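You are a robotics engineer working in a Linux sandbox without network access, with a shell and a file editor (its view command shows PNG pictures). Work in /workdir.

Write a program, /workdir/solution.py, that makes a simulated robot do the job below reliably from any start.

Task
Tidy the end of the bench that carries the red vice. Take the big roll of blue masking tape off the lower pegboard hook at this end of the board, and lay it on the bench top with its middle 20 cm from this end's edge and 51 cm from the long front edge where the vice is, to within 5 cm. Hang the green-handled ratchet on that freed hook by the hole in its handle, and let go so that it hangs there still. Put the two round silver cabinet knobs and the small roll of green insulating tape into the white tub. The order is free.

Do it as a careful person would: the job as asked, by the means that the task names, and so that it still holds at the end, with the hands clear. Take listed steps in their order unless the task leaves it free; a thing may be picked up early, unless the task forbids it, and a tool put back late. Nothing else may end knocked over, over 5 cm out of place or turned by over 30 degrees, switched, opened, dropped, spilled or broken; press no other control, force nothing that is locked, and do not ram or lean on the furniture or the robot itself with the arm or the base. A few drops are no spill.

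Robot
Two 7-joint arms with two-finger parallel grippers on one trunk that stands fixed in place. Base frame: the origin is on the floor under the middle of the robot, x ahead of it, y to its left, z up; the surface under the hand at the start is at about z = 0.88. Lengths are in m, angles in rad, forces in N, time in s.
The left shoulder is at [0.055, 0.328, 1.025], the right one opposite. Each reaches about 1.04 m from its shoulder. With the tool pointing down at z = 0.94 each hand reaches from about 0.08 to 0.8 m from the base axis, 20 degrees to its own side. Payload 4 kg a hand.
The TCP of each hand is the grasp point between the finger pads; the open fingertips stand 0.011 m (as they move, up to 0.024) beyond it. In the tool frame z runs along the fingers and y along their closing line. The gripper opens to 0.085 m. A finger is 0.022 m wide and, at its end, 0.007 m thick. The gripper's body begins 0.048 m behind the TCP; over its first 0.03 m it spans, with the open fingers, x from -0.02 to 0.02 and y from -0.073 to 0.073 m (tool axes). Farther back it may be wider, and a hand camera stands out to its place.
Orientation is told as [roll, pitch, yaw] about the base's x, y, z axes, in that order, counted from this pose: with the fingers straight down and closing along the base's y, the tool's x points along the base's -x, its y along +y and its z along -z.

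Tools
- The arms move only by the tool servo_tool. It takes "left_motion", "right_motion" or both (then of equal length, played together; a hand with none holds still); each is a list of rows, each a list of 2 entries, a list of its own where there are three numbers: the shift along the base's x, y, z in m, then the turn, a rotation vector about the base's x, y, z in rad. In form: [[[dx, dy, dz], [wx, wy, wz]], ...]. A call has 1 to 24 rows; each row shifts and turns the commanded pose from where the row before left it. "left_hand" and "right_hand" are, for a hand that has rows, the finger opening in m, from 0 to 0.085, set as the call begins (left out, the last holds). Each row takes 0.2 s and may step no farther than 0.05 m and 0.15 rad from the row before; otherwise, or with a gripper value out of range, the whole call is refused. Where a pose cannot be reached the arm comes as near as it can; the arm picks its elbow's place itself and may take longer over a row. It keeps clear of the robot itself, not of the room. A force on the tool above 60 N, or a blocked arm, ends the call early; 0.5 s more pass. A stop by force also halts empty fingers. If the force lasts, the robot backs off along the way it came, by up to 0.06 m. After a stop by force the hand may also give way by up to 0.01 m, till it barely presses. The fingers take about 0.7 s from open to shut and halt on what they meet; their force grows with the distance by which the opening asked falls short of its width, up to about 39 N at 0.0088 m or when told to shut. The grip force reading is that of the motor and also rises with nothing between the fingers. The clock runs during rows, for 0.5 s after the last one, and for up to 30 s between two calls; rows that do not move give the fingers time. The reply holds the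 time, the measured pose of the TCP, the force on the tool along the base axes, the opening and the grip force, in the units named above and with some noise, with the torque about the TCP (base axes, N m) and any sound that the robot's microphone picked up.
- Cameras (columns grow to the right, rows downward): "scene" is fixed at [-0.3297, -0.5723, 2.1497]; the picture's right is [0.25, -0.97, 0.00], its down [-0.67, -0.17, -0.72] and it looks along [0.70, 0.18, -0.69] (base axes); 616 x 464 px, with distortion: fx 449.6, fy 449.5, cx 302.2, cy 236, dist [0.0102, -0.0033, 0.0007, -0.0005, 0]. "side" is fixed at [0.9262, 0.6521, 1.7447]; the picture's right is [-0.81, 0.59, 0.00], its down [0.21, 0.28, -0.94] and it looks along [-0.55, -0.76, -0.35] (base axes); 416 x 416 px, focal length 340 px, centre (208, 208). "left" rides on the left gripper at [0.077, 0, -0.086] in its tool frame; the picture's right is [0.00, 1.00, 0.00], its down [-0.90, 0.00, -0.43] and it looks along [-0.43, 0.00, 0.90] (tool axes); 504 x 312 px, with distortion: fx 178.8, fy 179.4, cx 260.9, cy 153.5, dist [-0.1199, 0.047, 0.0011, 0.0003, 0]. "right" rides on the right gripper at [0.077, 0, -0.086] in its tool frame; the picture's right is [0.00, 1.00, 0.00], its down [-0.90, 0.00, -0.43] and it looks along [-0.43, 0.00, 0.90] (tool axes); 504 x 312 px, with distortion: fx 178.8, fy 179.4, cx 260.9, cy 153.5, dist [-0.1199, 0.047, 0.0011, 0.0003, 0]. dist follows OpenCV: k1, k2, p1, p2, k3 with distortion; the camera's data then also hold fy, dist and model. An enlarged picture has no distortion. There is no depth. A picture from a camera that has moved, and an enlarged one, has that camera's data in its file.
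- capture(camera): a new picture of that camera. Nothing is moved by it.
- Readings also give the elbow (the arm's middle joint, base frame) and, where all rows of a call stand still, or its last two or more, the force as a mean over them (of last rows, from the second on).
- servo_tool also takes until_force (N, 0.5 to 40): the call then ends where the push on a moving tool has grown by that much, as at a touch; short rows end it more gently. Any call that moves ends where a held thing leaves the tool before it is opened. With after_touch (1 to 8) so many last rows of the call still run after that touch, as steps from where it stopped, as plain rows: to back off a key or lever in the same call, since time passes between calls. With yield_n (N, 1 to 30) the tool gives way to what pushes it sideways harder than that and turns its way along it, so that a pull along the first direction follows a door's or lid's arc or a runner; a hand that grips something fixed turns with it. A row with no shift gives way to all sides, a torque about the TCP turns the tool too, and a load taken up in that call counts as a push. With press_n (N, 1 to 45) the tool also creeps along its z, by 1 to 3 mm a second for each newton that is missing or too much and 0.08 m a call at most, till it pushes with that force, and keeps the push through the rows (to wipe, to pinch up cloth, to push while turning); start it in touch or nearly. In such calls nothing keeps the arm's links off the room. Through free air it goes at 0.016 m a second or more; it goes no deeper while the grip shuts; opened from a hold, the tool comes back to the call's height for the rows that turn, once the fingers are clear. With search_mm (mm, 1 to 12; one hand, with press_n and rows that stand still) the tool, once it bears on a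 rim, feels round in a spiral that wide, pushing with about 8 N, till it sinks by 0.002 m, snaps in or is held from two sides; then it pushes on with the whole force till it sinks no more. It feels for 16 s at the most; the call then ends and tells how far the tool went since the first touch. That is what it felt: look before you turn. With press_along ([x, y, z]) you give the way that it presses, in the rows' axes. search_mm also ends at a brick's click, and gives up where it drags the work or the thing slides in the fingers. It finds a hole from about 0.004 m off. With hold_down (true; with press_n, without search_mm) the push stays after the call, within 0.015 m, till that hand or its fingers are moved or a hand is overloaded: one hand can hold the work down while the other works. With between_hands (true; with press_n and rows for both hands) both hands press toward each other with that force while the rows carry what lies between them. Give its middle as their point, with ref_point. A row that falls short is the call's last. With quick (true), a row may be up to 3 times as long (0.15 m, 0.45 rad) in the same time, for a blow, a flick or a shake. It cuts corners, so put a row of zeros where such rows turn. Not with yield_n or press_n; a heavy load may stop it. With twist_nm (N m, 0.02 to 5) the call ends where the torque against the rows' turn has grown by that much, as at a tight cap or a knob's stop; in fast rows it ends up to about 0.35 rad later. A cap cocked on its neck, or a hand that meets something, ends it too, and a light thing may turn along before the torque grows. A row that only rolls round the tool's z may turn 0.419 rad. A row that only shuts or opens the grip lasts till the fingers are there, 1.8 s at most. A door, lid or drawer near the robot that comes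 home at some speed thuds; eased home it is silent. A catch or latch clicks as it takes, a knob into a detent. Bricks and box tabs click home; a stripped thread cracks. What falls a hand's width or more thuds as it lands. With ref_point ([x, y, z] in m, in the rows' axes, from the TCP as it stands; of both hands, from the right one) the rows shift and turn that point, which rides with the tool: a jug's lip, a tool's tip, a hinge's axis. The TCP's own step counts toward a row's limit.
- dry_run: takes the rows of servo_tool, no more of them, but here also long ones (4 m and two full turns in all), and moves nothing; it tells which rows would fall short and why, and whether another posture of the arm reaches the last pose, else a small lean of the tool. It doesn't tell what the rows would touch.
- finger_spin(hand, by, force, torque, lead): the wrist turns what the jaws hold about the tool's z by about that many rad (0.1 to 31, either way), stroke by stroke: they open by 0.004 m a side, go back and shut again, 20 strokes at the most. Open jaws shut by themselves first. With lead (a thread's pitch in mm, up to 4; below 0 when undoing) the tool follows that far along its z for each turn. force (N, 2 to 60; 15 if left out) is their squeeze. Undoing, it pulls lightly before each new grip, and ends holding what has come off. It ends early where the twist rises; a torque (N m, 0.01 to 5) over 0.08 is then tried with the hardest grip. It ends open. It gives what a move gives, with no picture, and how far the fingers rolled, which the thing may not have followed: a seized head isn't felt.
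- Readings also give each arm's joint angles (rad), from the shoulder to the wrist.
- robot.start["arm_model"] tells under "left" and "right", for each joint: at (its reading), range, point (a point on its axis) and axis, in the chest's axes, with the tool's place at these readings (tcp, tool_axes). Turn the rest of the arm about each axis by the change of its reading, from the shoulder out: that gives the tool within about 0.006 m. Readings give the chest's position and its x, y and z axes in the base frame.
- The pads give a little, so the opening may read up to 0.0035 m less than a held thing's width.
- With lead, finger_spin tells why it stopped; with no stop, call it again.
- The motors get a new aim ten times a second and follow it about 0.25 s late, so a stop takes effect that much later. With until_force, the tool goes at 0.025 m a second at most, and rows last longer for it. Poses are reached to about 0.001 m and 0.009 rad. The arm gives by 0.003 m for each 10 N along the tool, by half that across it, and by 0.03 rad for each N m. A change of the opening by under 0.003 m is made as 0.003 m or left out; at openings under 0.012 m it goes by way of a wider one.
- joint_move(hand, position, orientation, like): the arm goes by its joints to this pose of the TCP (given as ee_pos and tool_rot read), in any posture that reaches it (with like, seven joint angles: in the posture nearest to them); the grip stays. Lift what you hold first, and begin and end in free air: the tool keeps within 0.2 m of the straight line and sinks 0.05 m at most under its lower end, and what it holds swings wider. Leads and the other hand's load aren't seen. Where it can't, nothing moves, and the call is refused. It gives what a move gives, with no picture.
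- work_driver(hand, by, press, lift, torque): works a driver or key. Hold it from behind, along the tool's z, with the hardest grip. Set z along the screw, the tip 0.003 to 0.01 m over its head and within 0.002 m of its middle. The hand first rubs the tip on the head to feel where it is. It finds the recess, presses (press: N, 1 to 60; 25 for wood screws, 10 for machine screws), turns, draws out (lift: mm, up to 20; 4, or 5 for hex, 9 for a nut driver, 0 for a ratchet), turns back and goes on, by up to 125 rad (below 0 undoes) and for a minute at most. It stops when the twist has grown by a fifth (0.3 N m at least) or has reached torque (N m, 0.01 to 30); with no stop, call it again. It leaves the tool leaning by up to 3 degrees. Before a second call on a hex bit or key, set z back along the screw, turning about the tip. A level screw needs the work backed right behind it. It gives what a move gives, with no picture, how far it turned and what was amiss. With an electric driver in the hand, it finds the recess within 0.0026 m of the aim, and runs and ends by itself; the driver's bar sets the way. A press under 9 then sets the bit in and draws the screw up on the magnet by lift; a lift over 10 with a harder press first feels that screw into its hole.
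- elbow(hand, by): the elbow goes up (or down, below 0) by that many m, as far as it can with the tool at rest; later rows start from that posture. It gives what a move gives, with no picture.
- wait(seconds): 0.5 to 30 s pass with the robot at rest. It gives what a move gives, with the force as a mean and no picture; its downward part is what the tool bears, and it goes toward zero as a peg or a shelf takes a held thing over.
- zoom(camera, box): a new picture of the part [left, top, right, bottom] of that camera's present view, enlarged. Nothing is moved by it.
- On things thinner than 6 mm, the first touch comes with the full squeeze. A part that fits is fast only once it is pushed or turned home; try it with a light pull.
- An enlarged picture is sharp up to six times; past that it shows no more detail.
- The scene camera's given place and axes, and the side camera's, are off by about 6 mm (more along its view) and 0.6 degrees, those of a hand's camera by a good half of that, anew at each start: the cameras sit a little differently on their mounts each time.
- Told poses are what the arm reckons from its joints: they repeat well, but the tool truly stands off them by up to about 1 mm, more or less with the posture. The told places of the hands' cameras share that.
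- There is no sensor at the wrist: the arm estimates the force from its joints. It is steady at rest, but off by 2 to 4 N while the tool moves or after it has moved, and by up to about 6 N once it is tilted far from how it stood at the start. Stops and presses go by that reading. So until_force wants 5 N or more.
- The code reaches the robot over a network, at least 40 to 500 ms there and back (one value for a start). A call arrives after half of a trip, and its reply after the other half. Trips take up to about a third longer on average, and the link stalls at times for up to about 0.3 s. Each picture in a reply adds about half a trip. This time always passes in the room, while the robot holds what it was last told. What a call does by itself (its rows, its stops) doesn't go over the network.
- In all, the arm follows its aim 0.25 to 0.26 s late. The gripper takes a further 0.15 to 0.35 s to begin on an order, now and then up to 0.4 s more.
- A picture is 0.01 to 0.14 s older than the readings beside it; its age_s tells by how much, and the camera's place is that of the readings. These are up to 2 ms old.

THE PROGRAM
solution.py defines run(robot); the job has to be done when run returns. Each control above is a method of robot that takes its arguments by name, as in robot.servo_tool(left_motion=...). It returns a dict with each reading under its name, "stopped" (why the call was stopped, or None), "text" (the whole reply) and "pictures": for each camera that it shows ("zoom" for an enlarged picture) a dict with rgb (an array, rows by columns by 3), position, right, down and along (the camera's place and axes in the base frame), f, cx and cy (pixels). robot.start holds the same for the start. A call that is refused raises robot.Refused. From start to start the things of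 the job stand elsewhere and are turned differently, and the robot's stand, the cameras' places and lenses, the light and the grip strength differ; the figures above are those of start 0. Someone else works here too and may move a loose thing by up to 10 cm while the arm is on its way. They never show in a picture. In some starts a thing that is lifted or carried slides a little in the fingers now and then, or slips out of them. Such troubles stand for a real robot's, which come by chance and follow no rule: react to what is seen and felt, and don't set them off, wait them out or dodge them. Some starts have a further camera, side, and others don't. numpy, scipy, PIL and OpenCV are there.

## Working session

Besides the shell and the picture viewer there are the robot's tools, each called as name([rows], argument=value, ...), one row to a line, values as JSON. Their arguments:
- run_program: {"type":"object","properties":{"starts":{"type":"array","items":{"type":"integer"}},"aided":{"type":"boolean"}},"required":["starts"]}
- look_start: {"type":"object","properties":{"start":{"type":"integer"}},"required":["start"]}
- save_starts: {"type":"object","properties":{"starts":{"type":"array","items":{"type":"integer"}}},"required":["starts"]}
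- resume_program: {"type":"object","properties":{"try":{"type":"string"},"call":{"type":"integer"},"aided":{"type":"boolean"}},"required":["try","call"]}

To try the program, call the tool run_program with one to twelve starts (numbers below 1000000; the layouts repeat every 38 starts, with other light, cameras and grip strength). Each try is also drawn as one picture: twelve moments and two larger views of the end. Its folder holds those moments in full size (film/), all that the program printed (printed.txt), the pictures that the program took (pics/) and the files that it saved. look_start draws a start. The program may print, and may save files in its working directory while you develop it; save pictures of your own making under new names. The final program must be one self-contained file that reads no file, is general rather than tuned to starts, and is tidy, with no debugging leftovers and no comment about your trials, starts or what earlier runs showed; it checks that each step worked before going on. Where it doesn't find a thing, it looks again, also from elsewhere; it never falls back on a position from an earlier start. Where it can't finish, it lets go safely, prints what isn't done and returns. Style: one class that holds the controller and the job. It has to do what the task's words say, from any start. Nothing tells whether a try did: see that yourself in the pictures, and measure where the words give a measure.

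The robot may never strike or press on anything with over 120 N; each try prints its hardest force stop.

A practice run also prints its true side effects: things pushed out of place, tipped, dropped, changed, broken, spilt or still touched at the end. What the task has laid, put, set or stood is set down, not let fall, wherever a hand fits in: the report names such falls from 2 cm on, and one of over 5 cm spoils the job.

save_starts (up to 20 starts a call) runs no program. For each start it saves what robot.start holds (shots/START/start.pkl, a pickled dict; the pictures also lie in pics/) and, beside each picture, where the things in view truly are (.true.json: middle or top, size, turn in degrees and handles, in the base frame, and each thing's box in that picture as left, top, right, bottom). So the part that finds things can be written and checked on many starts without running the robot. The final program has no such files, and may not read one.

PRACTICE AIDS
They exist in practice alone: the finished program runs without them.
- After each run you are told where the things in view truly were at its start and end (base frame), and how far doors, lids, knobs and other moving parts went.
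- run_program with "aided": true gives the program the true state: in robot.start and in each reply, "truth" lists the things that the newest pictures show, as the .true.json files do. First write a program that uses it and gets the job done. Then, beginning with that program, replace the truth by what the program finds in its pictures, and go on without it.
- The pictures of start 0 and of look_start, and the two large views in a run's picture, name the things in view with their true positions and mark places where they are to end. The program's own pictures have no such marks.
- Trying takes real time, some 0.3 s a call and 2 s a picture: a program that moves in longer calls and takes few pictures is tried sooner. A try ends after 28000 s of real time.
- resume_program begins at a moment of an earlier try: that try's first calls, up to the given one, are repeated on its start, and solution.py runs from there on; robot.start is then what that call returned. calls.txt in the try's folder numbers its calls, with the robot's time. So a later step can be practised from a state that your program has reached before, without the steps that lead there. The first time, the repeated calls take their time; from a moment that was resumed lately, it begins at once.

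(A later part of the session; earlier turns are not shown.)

View /workdir/tmp.png

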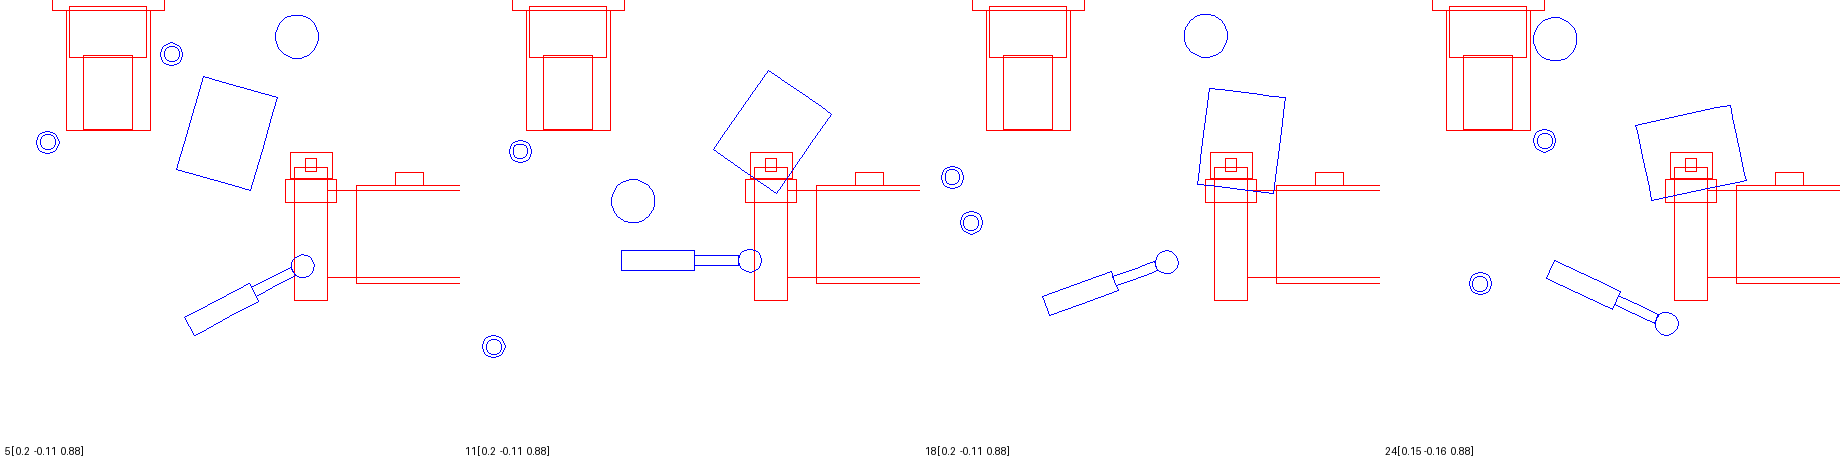

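```bash
cd /workdir && wc -l main.py dev.py && sed -n 1,420p main.py
```

```text
 1135 main.py
   80 dev.py
 1215 total
"""Tidies the end of the workbench with the right arm and its hand camera.

Poses are 4 x 4 matrices in the base frame. A thing's own frame lies in its underside. A solid is
(shape, low corner, high corner); its shape is 'box', or the axis 'x' or 'z' of a cylinder.
"""
import itertools
from collections import Counter

import cv2
import numpy as np
from numpy.linalg import inv, norm
from scipy.optimize import least_squares
from scipy.spatial.transform import Rotation

BENCH = 0.88
UP = np.array([0.0, 0.0, 1.0])
SHOULDER = np.array([0.055, -0.328, 1.025])
UPPER_ARM, FOREARM, WRIST = 0.421, 0.314, 0.31
PALM = [('box', (-0.02, -0.068, -0.095), (0.02, 0.068, -0.055)),
        ('box', (-0.054, -0.016, -0.122), (0.098, 0.016, -0.084)),
        ('box', (0.035, -0.046, -0.165), (0.077, 0.046, -0.137)),
        ('z', (-0.045, -0.045, -0.36), (0.045, 0.045, -0.085))]
TO_BOARD = -np.pi / 2
EYE_HEIGHT = 0.39
TRIES = 9
ROUNDS = 24
COUNTS = {'tub': 1, 'ratchet': 1, 'roll': 1, 'tape': 1, 'knob': 2}

# Where the camera surveys the bench from: x, y, how far aside of that it looks, and the hand's heading.
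STATIONS = [(0.46, -0.40, 0, 0, 1.0), (0.46, -0.22, 0, 0, TO_BOARD), (0.30, -0.22, 0, 0, TO_BOARD),
            (0.30, -0.40, 0, 0, TO_BOARD), (0.30, -0.58, 0, -0.06, TO_BOARD),
            (0.44, -0.57, 0.02, -0.07, TO_BOARD), (0.56, -0.55, 0.06, -0.08, TO_BOARD),
            (0.60, -0.40, 0.06, 0, TO_BOARD), (0.61, -0.22, 0.07, 0, TO_BOARD), (0.46, -0.40, 0, 0, TO_BOARD)]
MORE_STATIONS = [(0.54, -0.30, 0.1, -0.06, 0), (0.62, -0.12, 0.15, -0.15, -0.6), (0.44, -0.12, 0, -0.1, -0.8),
                 (0.24, -0.30, 0, 0, -0.8), (0.26, -0.54, 0, -0.16, -1.2), (0.42, -0.54, 0.05, -0.2, -1.2),
                 (0.56, -0.56, 0.2, -0.12, -0.6)]

# Measured from the corner where the bench top's end edge meets its front edge.
ROLL_GOAL = np.array([0.20, -0.51, 0.0])
ROLL_AREA = np.array([0.20, -0.672, 0.71])
PRONG_AREA = np.array([0.202, -0.615, 0.767])
PRONG_SLOPE = np.radians(65.8)
FURNITURE = [
    ('box', (0.080, -0.172, 0.000), (0.200, 0.000, 0.015)),    # vice: foot, body, jaws, screw
    ('box', (0.105, -0.170, 0.000), (0.175, -0.065, 0.080)),
    ('box', (0.085, -0.068, 0.050), (0.195, 0.005, 0.140)),
    ('box', (0.060, 0.000, 0.010), (0.220, 0.140, 0.090)),
    ('box', (0.495, -0.390, 0.000), (0.645, -0.250, 0.055)),   # grinder: foot, switch, rest, post, shield
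    ('box', (0.550, -0.250, 0.010), (0.590, -0.232, 0.045)),
    ('box', (0.400, -0.240, 0.089), (0.460, -0.204, 0.106)),
    ('box', (0.422, -0.230, 0.055), (0.438, -0.212, 0.100)),
    ('box', (0.393, -0.275, 0.190), (0.467, -0.242, 0.225)),
    ('x', (0.407, -0.415, 0.030), (0.453, -0.225, 0.220)),     # its near wheel, motor, far wheel
    ('x', (0.453, -0.382, 0.063), (0.687, -0.258, 0.187)),
    ('x', (0.680, -0.440, 0.005), (0.740, -0.200, 0.245)),
    ('box', (-0.100, -0.800, 0.000), (1.000, -0.700, 1.200)),  # wall and pegboard
]

SOLIDS = {
    'tape': [('z', (-0.031, -0.031, 0), (0.031, 0.031, 0.019))],
    'roll': [('z', (-0.056, -0.056, 0), (0.056, 0.056, 0.025))],
    'knob': [('z', (-0.016, -0.016, 0), (0.016, 0.016, 0.012)),
             ('z', (-0.011, -0.011, 0.012), (0.011, 0.011, 0.025))],
    'tub': [('box', (-0.069, -0.055, 0), (0.069, 0.055, 0.05))],
    'ratchet': [('box', (-0.1, -0.0145, 0), (0.004, 0.0145, 0.022)),
                ('box', (0.004, -0.007, 0.005), (0.067, 0.007, 0.017)),
                ('z', (0.0665, -0.0165, 0), (0.0995, 0.0165, 0.032))],
}
# The tub as a hand inside it meets it, and the discs (offset, radius) that a thing and the fingers take up there.
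TUB_WALLS = [('box', (-0.12, -0.11, -0.1), (-0.062, 0.11, 0.05)), ('box', (0.062, -0.11, -0.1), (0.12, 0.11, 0.05)),
             ('box', (-0.12, -0.11, -0.1), (0.12, -0.052, 0.05)), ('box', (-0.12, 0.052, -0.1), (0.12, 0.11, 0.05))]
TUB_FLOOR = 0.003
FOOTPRINTS = {'tape': ((0, 0.031), (0.038, 0.011)), 'knob': ((0, 0.016), (0.0215, 0.011), (-0.0215, 0.011))}
RELEASE_HEIGHTS = (0, 0.006, 0.012)

# How things look: (cue, height, weight, outline, sizes). Outlines are 'band' (inner and outer
# radius), 'bar' (two ends and half width), 'rim' (half sides, outside, and thickness), and for
# edges 'circle' (centre and radius), 'sides' (two ends and half width) and 'frame' (half sides).
LOOKS = {
    'tape': [('green', 0.019, 1.0, 'band', (0.020, 0.030)),
             ('green', 0.019, -0.7, 'band', (0.012, 0.0195)),
             ('green', 0.019, -0.3, 'band', (0.032, 0.036))],
    'roll': [('blue', 0.025, 1.0, 'band', (0.041, 0.056)),
             ('blue', 0.025, -0.6, 'band', (0.033, 0.041)),
             ('blue', 0.025, -0.4, 'band', (0.056, 0.064))],
    'knob': [('grey', 0.012, 0.3, 'band', (0, 0.015)),
             ('grey', 0.006, -0.2, 'band', (0.019, 0.024)),
             ('edge', 0.025, 0.45, 'circle', (0, 0.008)),
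             ('edge', 0.007, 0.45, 'circle', (0, 0.0158))],
    'tub': [('pale', 0.05, 0.7, 'rim', (0.066, 0.055, 0.008)),
            ('pale', 0.05, -0.5, 'rim', (0.076, 0.062, 0.007)),
            ('edge', 0.05, 0.4, 'frame', (0.069, 0.055)),
            ('edge', 0.05, 0.2, 'frame', (0.062, 0.052))],
    'ratchet': [('green', 0.0195, 0.25, 'bar', (-0.098, -0.083, 0.012)),
                ('green', 0.0195, 0.35, 'bar', (-0.0215, 0.0035, 0.0105)),
                ('green', 0.0195, -0.3, 'bar', (-0.0825, -0.0215, 0.02)),
                ('dark', 0.0195, 0.3, 'bar', (-0.0825, -0.0215, 0.013)),
                ('edge', 0.011, 0.3, 'circle', (0.083, 0.0163)),
                ('edge', 0.011, 0.2, 'sides', (0.006, 0.06, 0.007))],
}
RADIUS = {'tape': 0.036, 'roll': 0.064, 'knob': 0.025, 'tub': 0.096, 'ratchet': 0.105}
SYMMETRY = {'tub': np.pi, 'ratchet': 2 * np.pi}
CLOSE_MATCH = {'tape': 0.45, 'roll': 0.45, 'knob': 0.45, 'tub': 0.55, 'ratchet': 0.6}
MATCH = {'tape': 0.5, 'roll': 0.5, 'knob': 0.55, 'tub': 0.8, 'ratchet': 0.78}

# Half outlines: the prongs' upturned tips from their tops down, and the ratchet's handle from its hole.
PRONG_GAP = 0.0223
PRONG_STROKES = [[(0.0087, -0.017, 0), (0.0087, -0.0008, 0), (0.0112, 0, 0), (0.0136, -0.0008, 0),
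                  (0.0136, -0.017, 0)]]
HANDLE_STROKES = [[(0, 0.01, 0.009), (0.0041, 0.01, 0.0086), (0.0077, 0.0097, 0.0076), (0.0107, 0.009, 0.0061),
                   (0.0128, 0.008, 0.0043), (0.014, 0.0065, 0.0024), (0.0145, 0.003, 0), (0.0145, -0.01, 0)]]

# Finger openings: on the way in, the least and most while holding, and on letting go.
OPENINGS = {'tape': (0.030, 0.009, 0.023, 0.026), 'roll': (0.042, 0.012, 0.026, 0.036),
            'knob': (0.041, 0.026, 0.036, 0.037), 'ratchet': (0.040, 0.009, 0.021, 0.032)}


def unit(vector):
    return np.asarray(vector) / norm(vector, axis=-1, keepdims=True)


def ramp(value, start, end):
    return np.clip((value - start) / (end - start), 0, 1)


def wrap(angle):
    return (angle + np.pi) % (2 * np.pi) - np.pi


def pose(position=(0, 0, 0), turn=(0, 0, 0)):
    result = np.eye(4)
    result[:3, :3], result[:3, 3] = cv2.Rodrigues(np.array(turn, float))[0], position
    return result


def tool_pose(position, heading, lean=0.0, bank=0.0):
    """The hand with its camera toward heading and its fingers leaning that way from straight down."""
    result = pose(position)
    result[:3, :3] = Rotation.from_euler('ZXY', (heading, bank, -lean)).as_matrix() * (1, -1, -1)
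    return result


# The ratchet is hung with the hand leaning over its head, so that the camera sees the hole.
HANGING_HOLD = tool_pose((0.042, 0, 0.026), np.pi, np.radians(55))
HOLE = pose((-0.0875, 0, 0.011))
AIMS = ((0, 0), (-0.0025, 0), (0.0025, 0), (-0.005, 0), (0.005, 0), (0, 0.0025), (0, -0.0025))
BEND = 0.0155   # the hole comes to rest this far down the prong's tip, its axis rising by the slope below
HANGING_SLOPE = np.radians(45)


def backed(tool, distance):
    return tool @ pose((0, 0, -distance))


def apply(frame, points):
    return np.asarray(points) @ np.swapaxes(frame[..., :3, :3], -1, -2) + frame[..., None, :3, 3]


def turn_between(start, end):
    return Rotation.from_matrix(end[:3, :3] @ start[:3, :3].T).as_rotvec()


def bearing(position):
    return np.arctan2(position[1] - SHOULDER[1], position[0] - SHOULDER[0])


def tool_angles(tool):
    """Heading, lean and bank; the heading is counted so that it never passes the wrist's stop."""
    heading, bank, lean = Rotation.from_matrix(tool[:3, :3] * (1, -1, -1)).as_euler('ZXY')
    ahead = bearing(backed(tool, WRIST)[:3, 3])
    return np.array([ahead + wrap(heading - ahead), -lean, bank])


def way(*stops, step=0.045):
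    """Poses a servo row apart that lead through the stops."""
    poses = []
    for start, end in zip(stops, stops[1:]):
        a, b = (np.r_[stop[:3, 3], tool_angles(stop)] for stop in (start, end))
        rows = 1 + int(max(norm((b - a)[:3]) / step, abs(b - a)[3:].sum() / 0.14))
        poses += [tool_pose(p[:3], *p[3:]) for p in np.linspace(a, b, rows + 1)[1:]]
    return poses


def skin(solids, spacing):
    """Points all over the solids' surfaces, and their middles."""
    clouds = []
    for shape, low, high in solids:
        half = np.subtract(high, low) / 2
        points = np.array(list(itertools.product(
            *(np.linspace(-1, 1, 2 + int(2 * abs(h) / spacing)) for h in half))))
        points = points[abs(points).max(1) == 1]
        if shape != 'box':
            across = np.arange(3) != 'xyz'.index(shape)
            square = points[:, across]
            points[:, across] *= (abs(square).max(1) / (norm(square, axis=1) + 1e-9))[:, None]
        clouds.append(low + half * (1 + np.vstack([points, np.zeros(3)])))
    return np.vstack(clouds)


def distance(points, solid):
    """Signed distance of each point from the solid."""
    shape, low, high = solid
    half = np.subtract(high, low, dtype=np.float32) / 2
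    x, y, z = (abs(points[..., i] - (low[i] + half[i])) for i in range(3))
    if shape == 'x':
        beyond = x - half[0], np.hypot(y, z) - half[1]
    elif shape == 'z':
        beyond = np.hypot(x, y) - half[0], z - half[2]
    else:
        beyond = x - half[0], y - half[1], z - half[2]
    return np.sqrt(sum(np.maximum(b, 0) ** 2 for b in beyond)) + np.minimum(np.max(beyond, axis=0), 0)


def fingertip(opening):
    return np.interp(opening, (0.016, 0.05, 0.085), (0.024, 0.020, 0.011))


def fingers(opening):
    """The solids of both fingers in the tool's frame."""
    tip, pad = fingertip(opening), opening / 2
    parts = [(0.011, pad, pad + 0.0075, tip - 0.006, tip),
             (0.011, pad, pad + 0.014, tip - 0.042, tip - 0.006),
             (0.020, pad, pad + 0.031, -0.06, tip - 0.043)]
    return [('box', (-x, side * inner, back), (x, side * outer, front))
            for x, inner, outer, back, front in parts for side in (-1, 1)]


def body(opening, held=None, grain=1.0):
    """Points of the hand and its load, in the tool's frame."""
    load = [apply(inv(held[1]), skin(SOLIDS[held[0]], 0.012 * grain))] if held else []
    return np.vstack([skin(fingers(opening)[:4], 0.012 * grain), skin(fingers(opening)[4:], 0.021 * grain),
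                      skin(PALM, 0.032 * grain), *load])


def gaps(tools, points, obstacles):
    """The room between the points, carried to each pose, and each obstacle (pose, solid)."""
    points = points.astype(np.float32)
    return np.array([distance(apply((inv(frame) @ tools).astype(np.float32), points), solid).min(-1)
                     for frame, solid in obstacles]).T


def crowding(room):
    return np.exp(-np.maximum(room, -0.02) / 0.004) + 2 * ramp(room, 0.0015, -0.0015)


def ways_out(tool):
    """(two shifts, cost) of the ways to leave a place: along the fingers, straight up, or first up and then along."""
    back = -tool[:3, 2]
    return [((0.05 * back, 0.1 * back), 0), ((0.05 * UP, 0.1 * UP), 0.05),
            ((0.05 * UP, 0.05 * UP + 0.06 * back), 0.1), ((0.035 * back, 0.07 * back), 0.5)]


def elbow_up(tool):
    """The highest place of the elbow for this pose of the tool, and that of the wrist."""
    wrist = backed(tool, WRIST)[:3, 3]
    span, along = norm(wrist - SHOULDER), unit(wrist - SHOULDER)
    cos = np.clip((UPPER_ARM ** 2 + span ** 2 - FOREARM ** 2) / (2 * UPPER_ARM * span), -1, 1)
    return SHOULDER + UPPER_ARM * (along * cos + unit(UP - along * along[2]) * np.sqrt(1 - cos ** 2)), wrist


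def reachable(tool, slack=0.0):
    elbow, wrist = elbow_up(tool)
    return (0.245 - slack < norm(wrist - SHOULDER) < 0.712 + slack
            and unit(wrist - elbow) @ tool[:3, 2] > np.cos(1.93 + 6 * slack)
            and abs(tool_angles(tool)[0] - bearing(wrist)) < 2.5 + 20 * slack)


def project(view, points):
    local = (np.asarray(points) - view['camera'][:3, 3]) @ view['camera'][:3, :3]
    return view['centre'] + view['f'] * local[..., :2] / np.maximum(local[..., 2:], 1e-3)


def sample(view, image, points, outside=0.0):
    pixels = project(view, points).astype(np.float32)
    return cv2.remap(image, pixels[..., 0], pixels[..., 1], cv2.INTER_LINEAR, borderValue=(outside,) * 4)


def cue(colour, name, cell):
    """How well each cell of a map of log colours shows the cue; edges carry twice their direction."""
    r, g, b = np.moveaxis(colour, -1, 0)
    if name == 'green':
        return ramp(g - (r + b) / 2, 0.13, 0.28) * ramp(g - r, -0.15, 0)
    if name == 'blue':
        return ramp(b - np.maximum(r, g), 0, 0.3)
    if name == 'edge':
        slope = (cv2.Sobel(colour, cv2.CV_32F, 1, 0) + 1j * cv2.Sobel(colour, cv2.CV_32F, 0, 1)) / 8
        return (slope ** 2).sum(2) / ((abs(slope) ** 2).sum(2) + 0.6 * cell)
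    neutral = ramp(r - b, 0.7, 0.45) * ramp(g - r, 0.1, 0)
    return neutral * {'grey': ramp(g - r, -0.5, -0.35), 'dark': ramp(g, 4.35, 3.95),
                      'pale': ramp(g, 3.7, 4.3)}[name]


def template(outline, sizes, u, v, cell):
    """The outline's weight at the places u, v of the thing's frame."""
    def inside(depth):
        return ramp(depth, -cell / 2, cell / 2)

    def line(offset):
        return np.exp(-0.5 * (offset / max(0.0008, 0.6 * cell)) ** 2)

    a, b, c = (*sizes, 0)[:3]
    if outline == 'band':
        return inside(np.minimum(np.hypot(u, v) - a, b - np.hypot(u, v)))
    if outline == 'bar':
        return inside(np.minimum(u - a, b - u)) * inside(c - abs(v))
    if outline == 'rim':
        depth = np.minimum(a - abs(u), b - abs(v))
        return inside(np.minimum(depth, c - depth))
    if outline == 'circle':
        return line(np.hypot(u - a, v) - b) * np.exp(2j * np.arctan2(v, u - a))
    if outline == 'sides':
        return -line(abs(v) - c) * inside(np.minimum(u - a, b - u))
    return line(abs(u) - a) * inside(b - abs(v)) - line(abs(v) - b) * inside(a - abs(u))


class BenchJob:
    """The controller and the job. A step that goes wrong raises RuntimeError and is taken up anew."""

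    def __init__(self, robot):
        self.robot = robot
        self.reading = robot.start
        self.aim = self.tool()
        self.opening = self.reading['right_opening']
        self.lens = robot.start['pictures']['right']
        self.lens_pose = inv(self.aim) @ self.camera_pose(self.lens)
        self.mount = np.eye(4)      # the camera's true pose in its told one
        self.cast = np.zeros(3)     # its colour cast
        self.corner = None          # of the bench top
        self.things = []            # (kind, pose) of what lies on the bench
        self.in_tub = []            # (kind, pose in the tub's frame)
        self.held = None            # (kind, the tool's pose in the thing's frame)
        self.failed = []            # poses of the tool at which a pick or a put went wrong
        self.roll_down = False
        self.tip = None             # the frame of the prong's tip that the ratchet goes on
        self.hung = None            # the ratchet's pose on the hook

    # ---------------------------------------------------------------- motion

    def tool(self):
        result = pose(self.reading['right_ee_pos'])
        result[:3, :3] = Rotation.from_euler('xyz', self.reading['right_tool_rot']).as_matrix() * (-1, 1, -1)
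        return result

    def follow(self, poses, opening=None, touch=None):
        """Servos through the poses; tells whether a touch of that many newtons ended the way."""
        options = {} if touch is None else {'until_force': touch}
        if opening is not None:
            self.opening = options['right_hand'] = float(opening)
        for first in range(0, len(poses), 24):
            part = [self.aim] + poses[first:first + 24]
            rows = [[(b - a)[:3, 3].tolist(), turn_between(a, b).tolist()] for a, b in zip(part, part[1:])]
            self.reading = self.robot.servo_tool(right_motion=rows, **options)
            stopped = self.reading['stopped']
            short = norm((self.tool() - part[-1])[:3, 3]) > 0.012 or norm(turn_between(self.tool(), part[-1])) > 0.06
            self.aim = self.tool() if stopped or short else part[-1]
            if self.held and (self.reading['right_opening'] < 0.004 or 'left the tool' in (stopped or '')):
                kind, self.held = self.held[0], None
                raise RuntimeError(f'the {kind} slipped from the fingers')
            if (stopped or short) and touch is None:
                raise RuntimeError(f'the arm was stopped: {stopped}' if stopped else 'the arm fell short')
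            if stopped or short:
                return True
        return False

    def move(self, *stops, step=0.045, opening=None, touch=None):
        return self.follow(way(self.aim, *stops, step=step), opening, touch)

    def set_fingers(self, opening):
        self.follow([self.aim], opening)
        return self.reading['right_opening']

    def travel(self, target, opening=None):
        """Goes to the pose through free air, as low over the bench as its things allow."""
        def lifted(tool, height, slant):
            rise = max(0, height - tool[2, 3])
            steep = slant and tool[2, 2] < -0.8
            return backed(tool, -rise / tool[2, 2]) if steep else pose(rise * UP) @ tool

        def routes():
            for height, slant in itertools.product(np.arange(BENCH + 0.1, BENCH + 0.33, 0.04), (True, False)):
                first, last = lifted(self.aim, height, slant), lifted(target, height, slant)
                yield [first, last, target]
                (x0, y0), (x1, y1) = first[:2, 3], last[:2, 3]
                for x, y in ((x0, y1), (x1, y0), (0.42, y0), (0.42, y1)):
                    yield [first, tool_pose((x, y, height), *(tool_angles(first) + tool_angles(last)) / 2), last, target]

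        points, obstacles = body(self.opening if opening is None else opening, self.held), self.obstacles()
        wanted = min(0.025, 0.9 * gaps(np.array([self.aim, target]), points, obstacles).min())
        best = (np.inf, None)
        for stops in routes():
            poses = way(self.aim, *stops, step=0.02)
            flaw = 0.005 * sum(not reachable(p, 0.01) for p in poses)
            if flaw < best[0]:
                flaw += max(0, wanted - gaps(np.array(poses), points, obstacles).min())
                best = min(best, (flaw, stops), key=lambda route: route[0])
            if flaw == 0:
                break
        self.move(*best[1], opening=opening)
        sag = elbow_up(self.aim)[0][2] - self.reading['right_elbow'][2]
        if sag > 0.05:
            self.reading = self.robot.elbow(hand='right', by=float(sag))

    def unwind(self):
        """Brings the arm into its elbow-up posture, high over the middle of the work."""
        home = tool_pose((0.42, -0.38, BENCH + 0.28), TO_BOARD)
        if self.corner is not None:
            self.travel(home)
        ahead = float(bearing(home[:3, 3]))
        self.reading = self.robot.joint_move(
            hand='right', position=home[:3, 3].tolist(),
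            orientation=Rotation.from_matrix(home[:3, :3] * (-1, 1, -1)).as_euler('xyz').tolist(),
            like=[ahead, 0.2, 0, 1.4, 0, 1.6, TO_BOARD - ahead])
        self.aim = self.tool()

    # ---------------------------------------------------------------- sight

    @staticmethod
    def camera_pose(picture):
        result = np.eye(4)
        result[:3] = np.column_stack([picture[key] for key in ('right', 'down', 'along', 'position')])
```

```bash
cd /workdir && sed -n 420,800p main.py
```

```text
        result[:3] = np.column_stack([picture[key] for key in ('right', 'down', 'along', 'position')])
        return result

    def look(self, target, zoom):
        """An enlarged picture of the hand's camera around the target."""
        lens = self.lens
        local = apply(inv(self.tool() @ self.lens_pose @ self.mount), [target])
        matrix = np.array([[lens['f'], 0, lens['cx']], [0, lens['fy'], lens['cy']], [0, 0, 1.0]])
        pixel = cv2.projectPoints(local, np.zeros(3), np.zeros(3), matrix, np.array(lens['dist'], float))[0]
        size = np.array(lens['rgb'].shape[1::-1])
        half = size // (2 * zoom)
        middle = np.clip(pixel.ravel(), half, size - half).astype(int)
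        box = np.r_[middle - half, middle + half].astype(int).tolist()
        picture = self.robot.zoom(camera='right', box=box)['pictures']['zoom']
        cover = [(self.tool(), solid) for solid in fingers(self.reading['right_opening'])]
        if self.held:
            cover += [(self.tool() @ inv(self.held[1]), solid) for solid in SOLIDS[self.held[0]]]
        return self.view_of(picture, cover)

    def view_of(self, picture, cover):
        told = self.camera_pose(picture)
        return {'rgb': picture['rgb'], 'f': picture['f'], 'centre': np.array([picture['cx'], picture['cy']]),
                'told': told, 'camera': told @ self.mount, 'cover': cover}

    def colours(self, view, blur=0.7):
        smooth = cv2.GaussianBlur(view['rgb'].astype(np.float32), (0, 0), blur)
        return (np.log(smooth + 6) - self.cast).astype(np.float32)

    def uncovered(self, view):
        """One where neither the hand, its load nor the furniture stands in the picture."""
        mask = np.ones(view['rgb'].shape[:2], np.float32)
        for frame, solid in view['cover'] + [(pose(self.corner), solid) for solid in FURNITURE[:-1]]:
            points = apply(frame, skin([solid], 0.03))
            points = points[apply(inv(view['camera']), points)[:, 2] > 0.02]
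            if len(points) > 2:
                cv2.fillConvexPoly(mask, cv2.convexHull(project(view, points).astype(np.int32)), 0)
        return cv2.erode(mask, np.ones((7, 7)))

    def match(self, views, kind, frame, span, cell, angles=(0.0,), count=1):
        """The best (score, pose) pairs of a thing lying in the frame's xy plane, within span of its origin."""
        margin = int(np.ceil(RADIUS[kind] / cell))
        nx, ny = (int(np.ceil(s / cell)) + margin for s in np.broadcast_to(span, 2))
        x, y = np.meshgrid(np.arange(-nx, nx + 1) * cell, np.arange(-ny, ny + 1) * cell)
        maps = {layer[:2]: [0, 0] for layer in LOOKS[kind]}
        for view in views:
            pixel = norm(view['camera'][:3, 3] - frame[:3, 3]) / view['f']
            colours, mask = self.colours(view, max(0.7, 0.35 * cell / pixel)), self.uncovered(view)
            for (name, height), sums in maps.items():
                points = apply(frame, np.dstack([x, y, np.full_like(x, height)]))
                facing = (unit(points - view['camera'][:3, 3]) @ frame[:3, 2]) ** 12
                weight = facing * cv2.erode(sample(view, mask, points), np.ones((3, 3)))
                sums[0] += weight * cue(sample(view, colours, points), name, cell)
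                sums[1] += weight

        def correlate(image, kernel):
            full = cv2.filter2D(image.astype(np.float32), -1, kernel.astype(np.float32))
            return full[margin:-margin, margin:-margin]

        near = np.s_[ny - margin:ny + margin + 1, nx - margin:nx + margin + 1]
        scores = []
        for angle in angles:
            spun = (x[near] + 1j * y[near]) * np.exp(-1j * angle)
            scores.append(0)
            for name, height, share, outline, sizes in LOOKS[kind]:
                total, weight = maps[name, height]
                mean, kernel = total / (weight + 1e-4), template(outline, sizes, spun.real, spun.imag, cell)
                if name == 'edge':
                    kernel = kernel * np.exp(2j * angle)
                fit = correlate(mean.real, kernel.real) + (name == 'edge' and correlate(mean.imag, kernel.imag))
                seen = correlate(weight / (weight + 1e-4), abs(kernel))
                scores[-1] += share * fit / np.maximum(seen, 0.6 * abs(kernel).sum())
        best, which = np.max(scores, axis=0), np.argmax(scores, axis=0)
        x, y = x[margin:-margin, margin:-margin], y[margin:-margin, margin:-margin]
        found = []
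        for _ in range(count):
            at = np.unravel_index(best.argmax(), best.shape)
            found.append((best[at], frame @ pose((x[at], y[at], 0), angles[which[at]] * UP)))
            best[np.hypot(x - x[at], y - y[at]) < 0.028] = -1
        return found

    def refine(self, views, kind, guess, span=0.012):
        """The score and the exact pose of a thing that lies about at the guess."""
        if kind not in SYMMETRY:
            return self.match(views, kind, guess, span, 0.001)[0]
        guess = self.match(views, kind, guess, span, 0.002, np.arange(-3, 4) * 0.04)[0][1]
        return self.match(views, kind, guess, 0.002, 0.001, np.arange(-2, 3) * 0.012)[0]

    @staticmethod
    def trace(views, frame, strokes, span):
        """Shifts the frame until its strokes, and their mirror images, lie on edges.

        The span is across, upward and in depth as seen. Gives the edges' strength and the shifted frame."""
        lines = [np.linspace(a, b, 2 + int(norm(np.subtract(b, a)) / 0.0008)) * (side, 1, 1)
                 for stroke in strokes for a, b in zip(stroke, stroke[1:]) for side in (-1, 1)]
        starts, ends = np.vstack([line[:-1] for line in lines]), np.vstack([line[1:] for line in lines])
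        ray = unit(frame[:3, 3] - np.mean([view['camera'][:3, 3] for view in views], axis=0))
        basis = np.array([frame[:3, 0], unit(np.cross(ray, frame[:3, 0])), 2.5 * ray])
        span = np.divide(span, (1, 1, 2.5))
        for step, blur in ((0.0007, 2.0), (0.00025, 1.2), (0.0001, 1.0)):
            shifts = np.array(list(itertools.product(*(np.arange(-s, s + step / 2, step) for s in span)))) @ basis
            strength = 0
            for view in views:
                smooth = cv2.GaussianBlur(view['rgb'].astype(np.float32), (0, 0), blur)
                along = unit(project(view, apply(frame, ends)) - project(view, apply(frame, starts)))
                points = apply(frame, (starts + ends) / 2) + shifts[:, None]
                across = sum(weight[:, None] * sample(view, cv2.Sobel(smooth, cv2.CV_32F, *order) / 8, points)
                             for weight, order in ((along[:, 1], (1, 0)), (-along[:, 0], (0, 1))))
                strength = strength + np.log1p(np.minimum(norm(across, axis=-1), 30) / 2).mean(1) / len(views)
            frame, span = pose(shifts[strength.argmax()]) @ frame, (1.5 * step, 1.5 * step, 2.5 * step)
        return strength.max(), frame

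    def station(self, eye, target, heading=TO_BOARD):
        """The tool's pose that shows the target from eye, in the part of the picture that is free of the hand."""
        along = pose(turn=-heading * UP)[:3, :3] @ unit(np.subtract(target, eye))
        lean, bank = np.arcsin(along[0]) + 0.14, np.arctan2(along[1], -along[2])
        return tool_pose(eye, heading, lean, bank) @ pose(-self.lens_pose[:3, 3])

    def calibrate(self, views):
        """Finds how the camera sits on its mount, and its colour cast, from the wood of the bench top."""
        def on_bench(view, pixels, mount):
            camera = view['told'] @ mount
            rays = np.c_[(pixels - view['centre']) / view['f'], np.ones(len(pixels))] @ camera[:3, :3].T
            return camera[:2, 3] + rays[:, :2] * (BENCH - camera[2, 3]) / rays[:, 2:]

        def mismatch(error):
            mount = pose(error[:3], error[3:])
            return np.concatenate([(on_bench(a, p, mount) - on_bench(b, q, mount)).ravel()
                                   for a, p, b, q in pairs])

        sift, matcher = cv2.SIFT_create(600, contrastThreshold=0.008), cv2.BFMatcher(crossCheck=True)
        features, pairs = [], []
        for view in views:
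            keys, codes = sift.detectAndCompute(cv2.GaussianBlur(view['rgb'][..., 0], (0, 0), 0.8), None)
            if len(keys) > 5:
                features.append((view, np.array([key.pt for key in keys]), codes))
        for (a, p, a_codes), (b, q, b_codes) in itertools.combinations(features, 2):
            i, j = np.array([(m.queryIdx, m.trainIdx) for m in matcher.match(a_codes, b_codes)]).T
            near = norm(on_bench(a, p[i], self.mount) - on_bench(b, q[j], self.mount), axis=1) < 0.025
            if near.sum() > 5:
                pairs.append((a, p[i[near]], b, q[j[near]]))
        if len(pairs) < len(views):
            raise RuntimeError('the bench top is not seen well enough')
        error = np.zeros(6)
        for scale in (0.004, 0.0015, 0.0007):
            error = least_squares(mismatch, error, loss='cauchy', f_scale=scale, x_scale=0.003).x
        self.mount = pose(error[:3], error[3:])
        for view in views:
            view['camera'] = view['told'] @ self.mount
        pixels = np.log(np.vstack([view['rgb'][::4, ::4].reshape(-1, 3) for view in views]) + 6.0)
        warmth = pixels[:, 0] - pixels[:, 2]
        wood = pixels[(warmth > np.median(warmth)) & (pixels[:, 0] > np.median(pixels[:, 0]))]
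        self.cast = np.median(wood - wood[:, :1], axis=0) - (0, -0.36, -0.82)

    def find_corner(self, views):
        """The bench top's corner, from the lines where its wood ends."""
        x, y = np.meshgrid(np.arange(0, 0.9, 0.002), np.arange(-0.65, 0.05, 0.002))
        points = np.dstack([x, y, np.full_like(x, BENCH)])
        maps = np.array([sample(view, self.colours(view), points, np.nan) for view in views])
        seen = np.isfinite(maps).sum(0)
        mean = np.nansum(maps, axis=0) / np.maximum(seen, 1)

        def edge(woodiness, seen):
            profile = np.percentile(woodiness, 75, axis=0)
            profile = np.maximum(profile, profile.max() - 1)
            covered = seen.mean(0) > 0.5
            rise = np.convolve((profile[3:] - profile[:-3]) * (covered[3:] & covered[:-3]), (1, 1, 1), 'same')
            if rise.max() < 0.3:
                raise RuntimeError("the bench's edges are not found")
            return rise.argmax()

        end = edge((mean @ (2, 0, -1))[25:240, :230], seen[25:240, :230, 0] > 0)
        beside_vice = np.s_[:150:-1, end + 105:]
        front = edge((mean @ (1, 0, -1))[beside_vice].T, seen[beside_vice][..., 0].T > 0)
        return np.array([x[0, end] + 0.003, y[-1 - front, 0] - 0.003, BENCH])

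    def find_things(self, views):
        """Notes what lies on the bench. A thing known to be put away has to be seen there more surely."""
        middle, span = pose(self.corner + (0.33, -0.34, 0)), (0.34, 0.35)
        turn = sum(np.arctan2(tub[1, 0], tub[0, 0]) for tub in self.places('tub'))
        self.things = []
        for kind in COUNTS:
            angles = turn + np.arange(0, SYMMETRY.get(kind, 0.01), 0.1) - np.pi / 2
            cell = 0.002 if kind == 'knob' else 0.004
            rough = self.match(views, kind, middle, span, cell, angles, 8 if kind == 'knob' else 2)
            fits = [self.refine(views, kind, place, 0.006) for _, place in rough
                    if not any(self.overlap(kind, place, *thing) for thing in self.things)]
            for score, place in sorted(fits, key=lambda fit: -fit[0]):
                if any(self.overlap(kind, place, *thing) for thing in self.things):
                    continue
                if score > MATCH[kind] + 0.1 and not self.missing(kind):
                    self.forget(kind)
                if score > MATCH[kind] and self.missing(kind):
                    self.things.append((kind, place))

    def forget(self, kind):
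        """Gives up the belief that one thing of this kind is put away."""
        if kind == 'ratchet':
            self.hung = None
        elif self.stowed(kind):
            del self.in_tub[[other for other, _ in self.in_tub].index(kind)]

    def search_tub(self):
        """Notes where the tub stands and what it holds, looking from further places while something is missing."""
        tub, views = self.the('tub'), []
        for x, y in ((0, 0), (-0.08, 0.1), (0.04, 0.13), (-0.12, -0.06)):
            stations = [self.station(tub[:3, 3] + (x - back, y, EYE_HEIGHT), tub[:3, 3], heading)
                        for back in np.arange(0, 0.4, 0.03) for heading in (TO_BOARD, -0.8, 0)]
            self.travel(next(filter(reachable, stations), stations[-1]))
            views.append(self.look(tub[:3, 3], 3))
            score, seen = self.refine(views, 'tub', tub)
            if score < MATCH['tub']:
                raise RuntimeError('the tub is not where it was seen before')
            tub[:], self.in_tub = seen, []
            for kind, span in (('tape', (0.034, 0.024)), ('knob', (0.048, 0.038))):
                for score, place in self.match(views, kind, tub @ pose(TUB_FLOOR * UP), span, 0.001, count=4):
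                    spot = inv(tub) @ place
                    new = not any(self.overlap(kind, spot, *thing) for thing in self.in_tub)
                    if new and score > MATCH[kind] and self.missing(kind):
                        self.in_tub.append((kind, spot))
            if not any(map(self.missing, FOOTPRINTS)):
                return

    @staticmethod
    def overlap(kind, place, other, other_place):
        """Whether a find is only a part of another thing, or of what the tub holds."""
        local = apply(inv(other_place) @ place, [(0, 0, 0.008)])
        if other == 'tub':
            return (abs(local[0, :2]) < (0.075, 0.061)).all()
        return min(distance(local, solid)[0] for solid in SOLIDS[other]) < 0.008

    def look_around(self, stations):
        """Pictures of the bench from those of the stations where the hand and its load have room."""
        views = []
        for x, y, dx, dy, heading in stations:
            target = (x + dx, y + dy, BENCH)
            tool = self.station((x, y, BENCH + EYE_HEIGHT), target, heading)
            if self.corner is None:
                self.move(tool)
            elif gaps(tool[None], body(self.opening, self.held), self.obstacles()).min() > 0.015:
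                self.travel(tool)
            else:
                continue
            views.append(self.look(target, 2))
        return views

    def survey(self):
        """Looks over this end of the bench, and again from elsewhere if something is missing."""
        views = []
        for stations in (STATIONS, MORE_STATIONS):
            views += self.look_around(stations)
            if self.corner is None:
                self.calibrate(views)
                self.corner = self.find_corner(views)
            self.find_things(views)
            if self.places('tub') and any(map(self.missing, FOOTPRINTS)):
                self.search_tub()
            if not any(self.missing(kind) for kind in COUNTS if kind != 'roll' or self.roll_down):
                return

    # ---------------------------------------------------------------- planning

    def places(self, kind):
        return [place for other, place in self.things if other == kind]

    def stowed(self, kind):
        return [other for other, _ in self.in_tub].count(kind)

    def holding(self, kind):
        return self.held is not None and self.held[0] == kind

    def missing(self, kind):
        put_away = self.hung is not None if kind == 'ratchet' else self.stowed(kind)
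        return len(self.places(kind)) + self.holding(kind) + put_away < COUNTS[kind]

    def the(self, kind):
        if not self.places(kind):
            raise RuntimeError(f'the {kind} is not found')
        return self.places(kind)[0]

    def obstacles(self, but=None, inside=False):
        """(pose, solid) of the furniture and of all known things, but for the one at this pose.

        The tub is one block, unless the hand is to go inside it."""
        things = self.things + ([] if self.hung is None else [('ratchet', self.hung)])
        things += [(kind, self.the('tub') @ spot) for kind, spot in self.in_tub if inside]
        solids = SOLIDS | {'tub': TUB_WALLS} if inside else SOLIDS
        return ([(pose(self.corner), solid) for solid in FURNITURE]
                + [(place, solid) for kind, place in things if place is not but for solid in solids[kind]])

    @staticmethod
    def holds(kind):
        """The ways to hold a thing, as poses of the tool in its frame."""
        leans, width, grips = {
            'tape': ((0, 0.2, -0.2, 0.35, -0.35, 0.6, -0.6), 0.017, [(0, 0.022, 0.005, 0), (0, -0.022, 0.005, 0)]),
            'roll': ((0.3, 0), 0.018, [(0, 0.047, 0.005, 0), (0, -0.047, 0.005, 0)]),
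            'knob': ((0, 0.2, -0.2, 0.4, -0.4, 0.6, -0.6), 0.032, [(0, 0, 0.0025, 0)]),
            'ratchet': ((0, 0.3, -0.3, 0.55, 0.8), 0.016, [(0.0275, 0, 0.0035, 0), (0.0275, 0, 0.0035, np.pi)]),
        }[kind]
        return [pose((x, y, max(z, 0.015 * abs(lean) * (kind == 'tape'))), heading * UP)
                @ backed(tool_pose((0.01 * np.sin(lean), 0, 0.011 * abs(np.sin(lean))), 0, lean), fingertip(width))
                for lean in leans for x, y, z, heading in grips]

    @staticmethod
    def turned(place, count=24):
        return [place @ pose(turn=angle * UP) for angle in np.arange(count) * 2 * np.pi / count]

    def rank(self, options, hold, hand, obstacles, keep=12):
        """(cost, place, way out) for the best of the options (place, cost) that the hand (opening, load) has room at.

        Ever fewer of them are checked ever more finely."""
        places, costs = zip(*options)
        tools = np.array(places) @ hold
        near = [(frame, solid) for frame, solid in obstacles
                if distance(apply(inv(frame), tools[:, :3, 3]), solid).min() < 0.3]
        twist = wrap(np.arctan2(tools[:, 1, 0], tools[:, 0, 0]) - bearing(tools[:, :3, 3].T)) + 0.8
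        costs = costs + 0.02 * twist ** 2 + 0.6 * (1 + tools[:, 2, 2])
        for failed in self.failed:
            costs += 2 * (norm((tools - failed)[:, :3, 3], axis=1) < 0.015) * (tools[:, :3, 0] @ failed[:3, 0] > 0.9)
        order = np.argsort(costs + crowding(gaps(tools, body(*hand), near)).sum(1))
        ways = ((0, i, out, extra) for i in order if reachable(tools[i])
                for out, extra in ways_out(tools[i]) if reachable(pose(out[1]) @ tools[i], 0.008))
        plans = list(itertools.islice(ways, 320))
        for grain, steps in ((1, 4), (0.35, 10)):
            points, checked = body(*hand, grain), []
            for _, i, out, extra in plans:
                shifts = *np.linspace(0, out[0], steps), *np.linspace(*out, steps)[1:]
                room = gaps(np.array([pose(shift) for shift in shifts]) @ tools[i], points, near).min(0)
                if room.min() > -0.005:
                    checked.append((costs[i] + extra + crowding(room).sum(), i, out, extra))
            plans = sorted(checked, key=lambda plan: plan[0])[:keep]
        return [(cost, places[i], out) for cost, i, out, _ in plans]

    def tub_places(self, kind):
        """(pose, cost) of good spots in the tub; the cost tells how badly what is still to come then fits in."""
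        def costs_of(thing, filled):
            offsets, radii = np.transpose(FOOTPRINTS[thing])
            discs = spots[:, None, None] + np.exp(1j * np.arange(12) * np.pi / 6)[:, None] * offsets
            rooms = [0.062 - abs(discs.real), 0.052 - abs(discs.imag)]
            rooms += [abs(discs - spot) - FOOTPRINTS[other][0][1] for other, spot in filled]
            return overhung + sum(crowding((room - radii).min(-1)) for room in rooms).min(1)

        def choices(things, filled, count):
            """(own cost, cost of the things after it, spot) for the first thing."""
            costs = costs_of(things[0], filled)
            return [(costs[i], min(sum(choice[:2]) for choice in choices(things[1:], filled + [(things[0], spots[i])], 16))
                     if things[1:] else 0, spots[i]) for i in np.argsort(costs)[:count]]

        tub = self.the('tub')
        spots = 0.005 * (np.arange(-8, 9)[:, None] + 1j * np.arange(-6, 7)).ravel()
        columns = apply(tub, [[(s.real, s.imag, z) for z in np.arange(0.05, 0.25, 0.01)] for s in spots]) - self.corner
        room = np.min([distance(columns, solid).min(1) for solid in FURNITURE], axis=0)
        overhung = np.minimum(3, np.exp((0.015 - room) / 0.012))
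        coming = Counter({thing: COUNTS[thing] - self.stowed(thing) for thing in FOOTPRINTS}) - Counter([kind])
        filled = [(other, complex(*spot[:2, 3])) for other, spot in self.in_tub]
        best = sorted(choices([kind, *coming.elements()], filled, 120), key=lambda choice: sum(choice[:2]))[:30]
        return [(tub @ pose((spot.real, spot.imag, TUB_FLOOR + height)), later + 30 * height)
                for _, later, spot in best for height in RELEASE_HEIGHTS]

    def bench_places(self, angles):
        """Poses all over the part of the bench that lies between the vice and the pegboard."""
        return [pose(self.corner + (x, y, 0), angle * UP) for x in np.arange(0.06, 0.46, 0.035)
                for y in np.arange(-0.58, -0.22, 0.035) for angle in angles]

    def destinations(self, kind):
        """(pose, cost) of the places where a thing of this kind may be set down."""
        if kind == 'ratchet':
            options = [(place, 0.3 * abs(place[0, 0]) + abs(place[0, 3] - 0.5))
                       for place in self.bench_places(np.pi / 2 + np.array((-0.3, 0, 0.3)))]
            obstacles = self.obstacles(*self.places(kind)) + [(pose(self.corner + ROLL_GOAL), *SOLIDS['roll'])]
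            plans = self.rank(options, HANGING_HOLD, (OPENINGS[kind][0], (kind, HANGING_HOLD)), obstacles, 60)
            if not plans:
                raise RuntimeError('there is no room to lay the ratchet ready')
            return [(place, cost) for cost, place, _ in plans]
        if kind == 'roll':
            spots = [(pose(self.corner + ROLL_GOAL + (x, y, 0)), 25 * np.hypot(x, y))
                     for x, y in itertools.product((-0.024, -0.012, 0, 0.012, 0.024), repeat=2)]
        else:
            spots = self.tub_places(kind)
        return [(place, cost) for spot, cost in spots for place in self.turned(spot)]

    def plan_put(self, kind, hold, options, source=None, inside=False):
```

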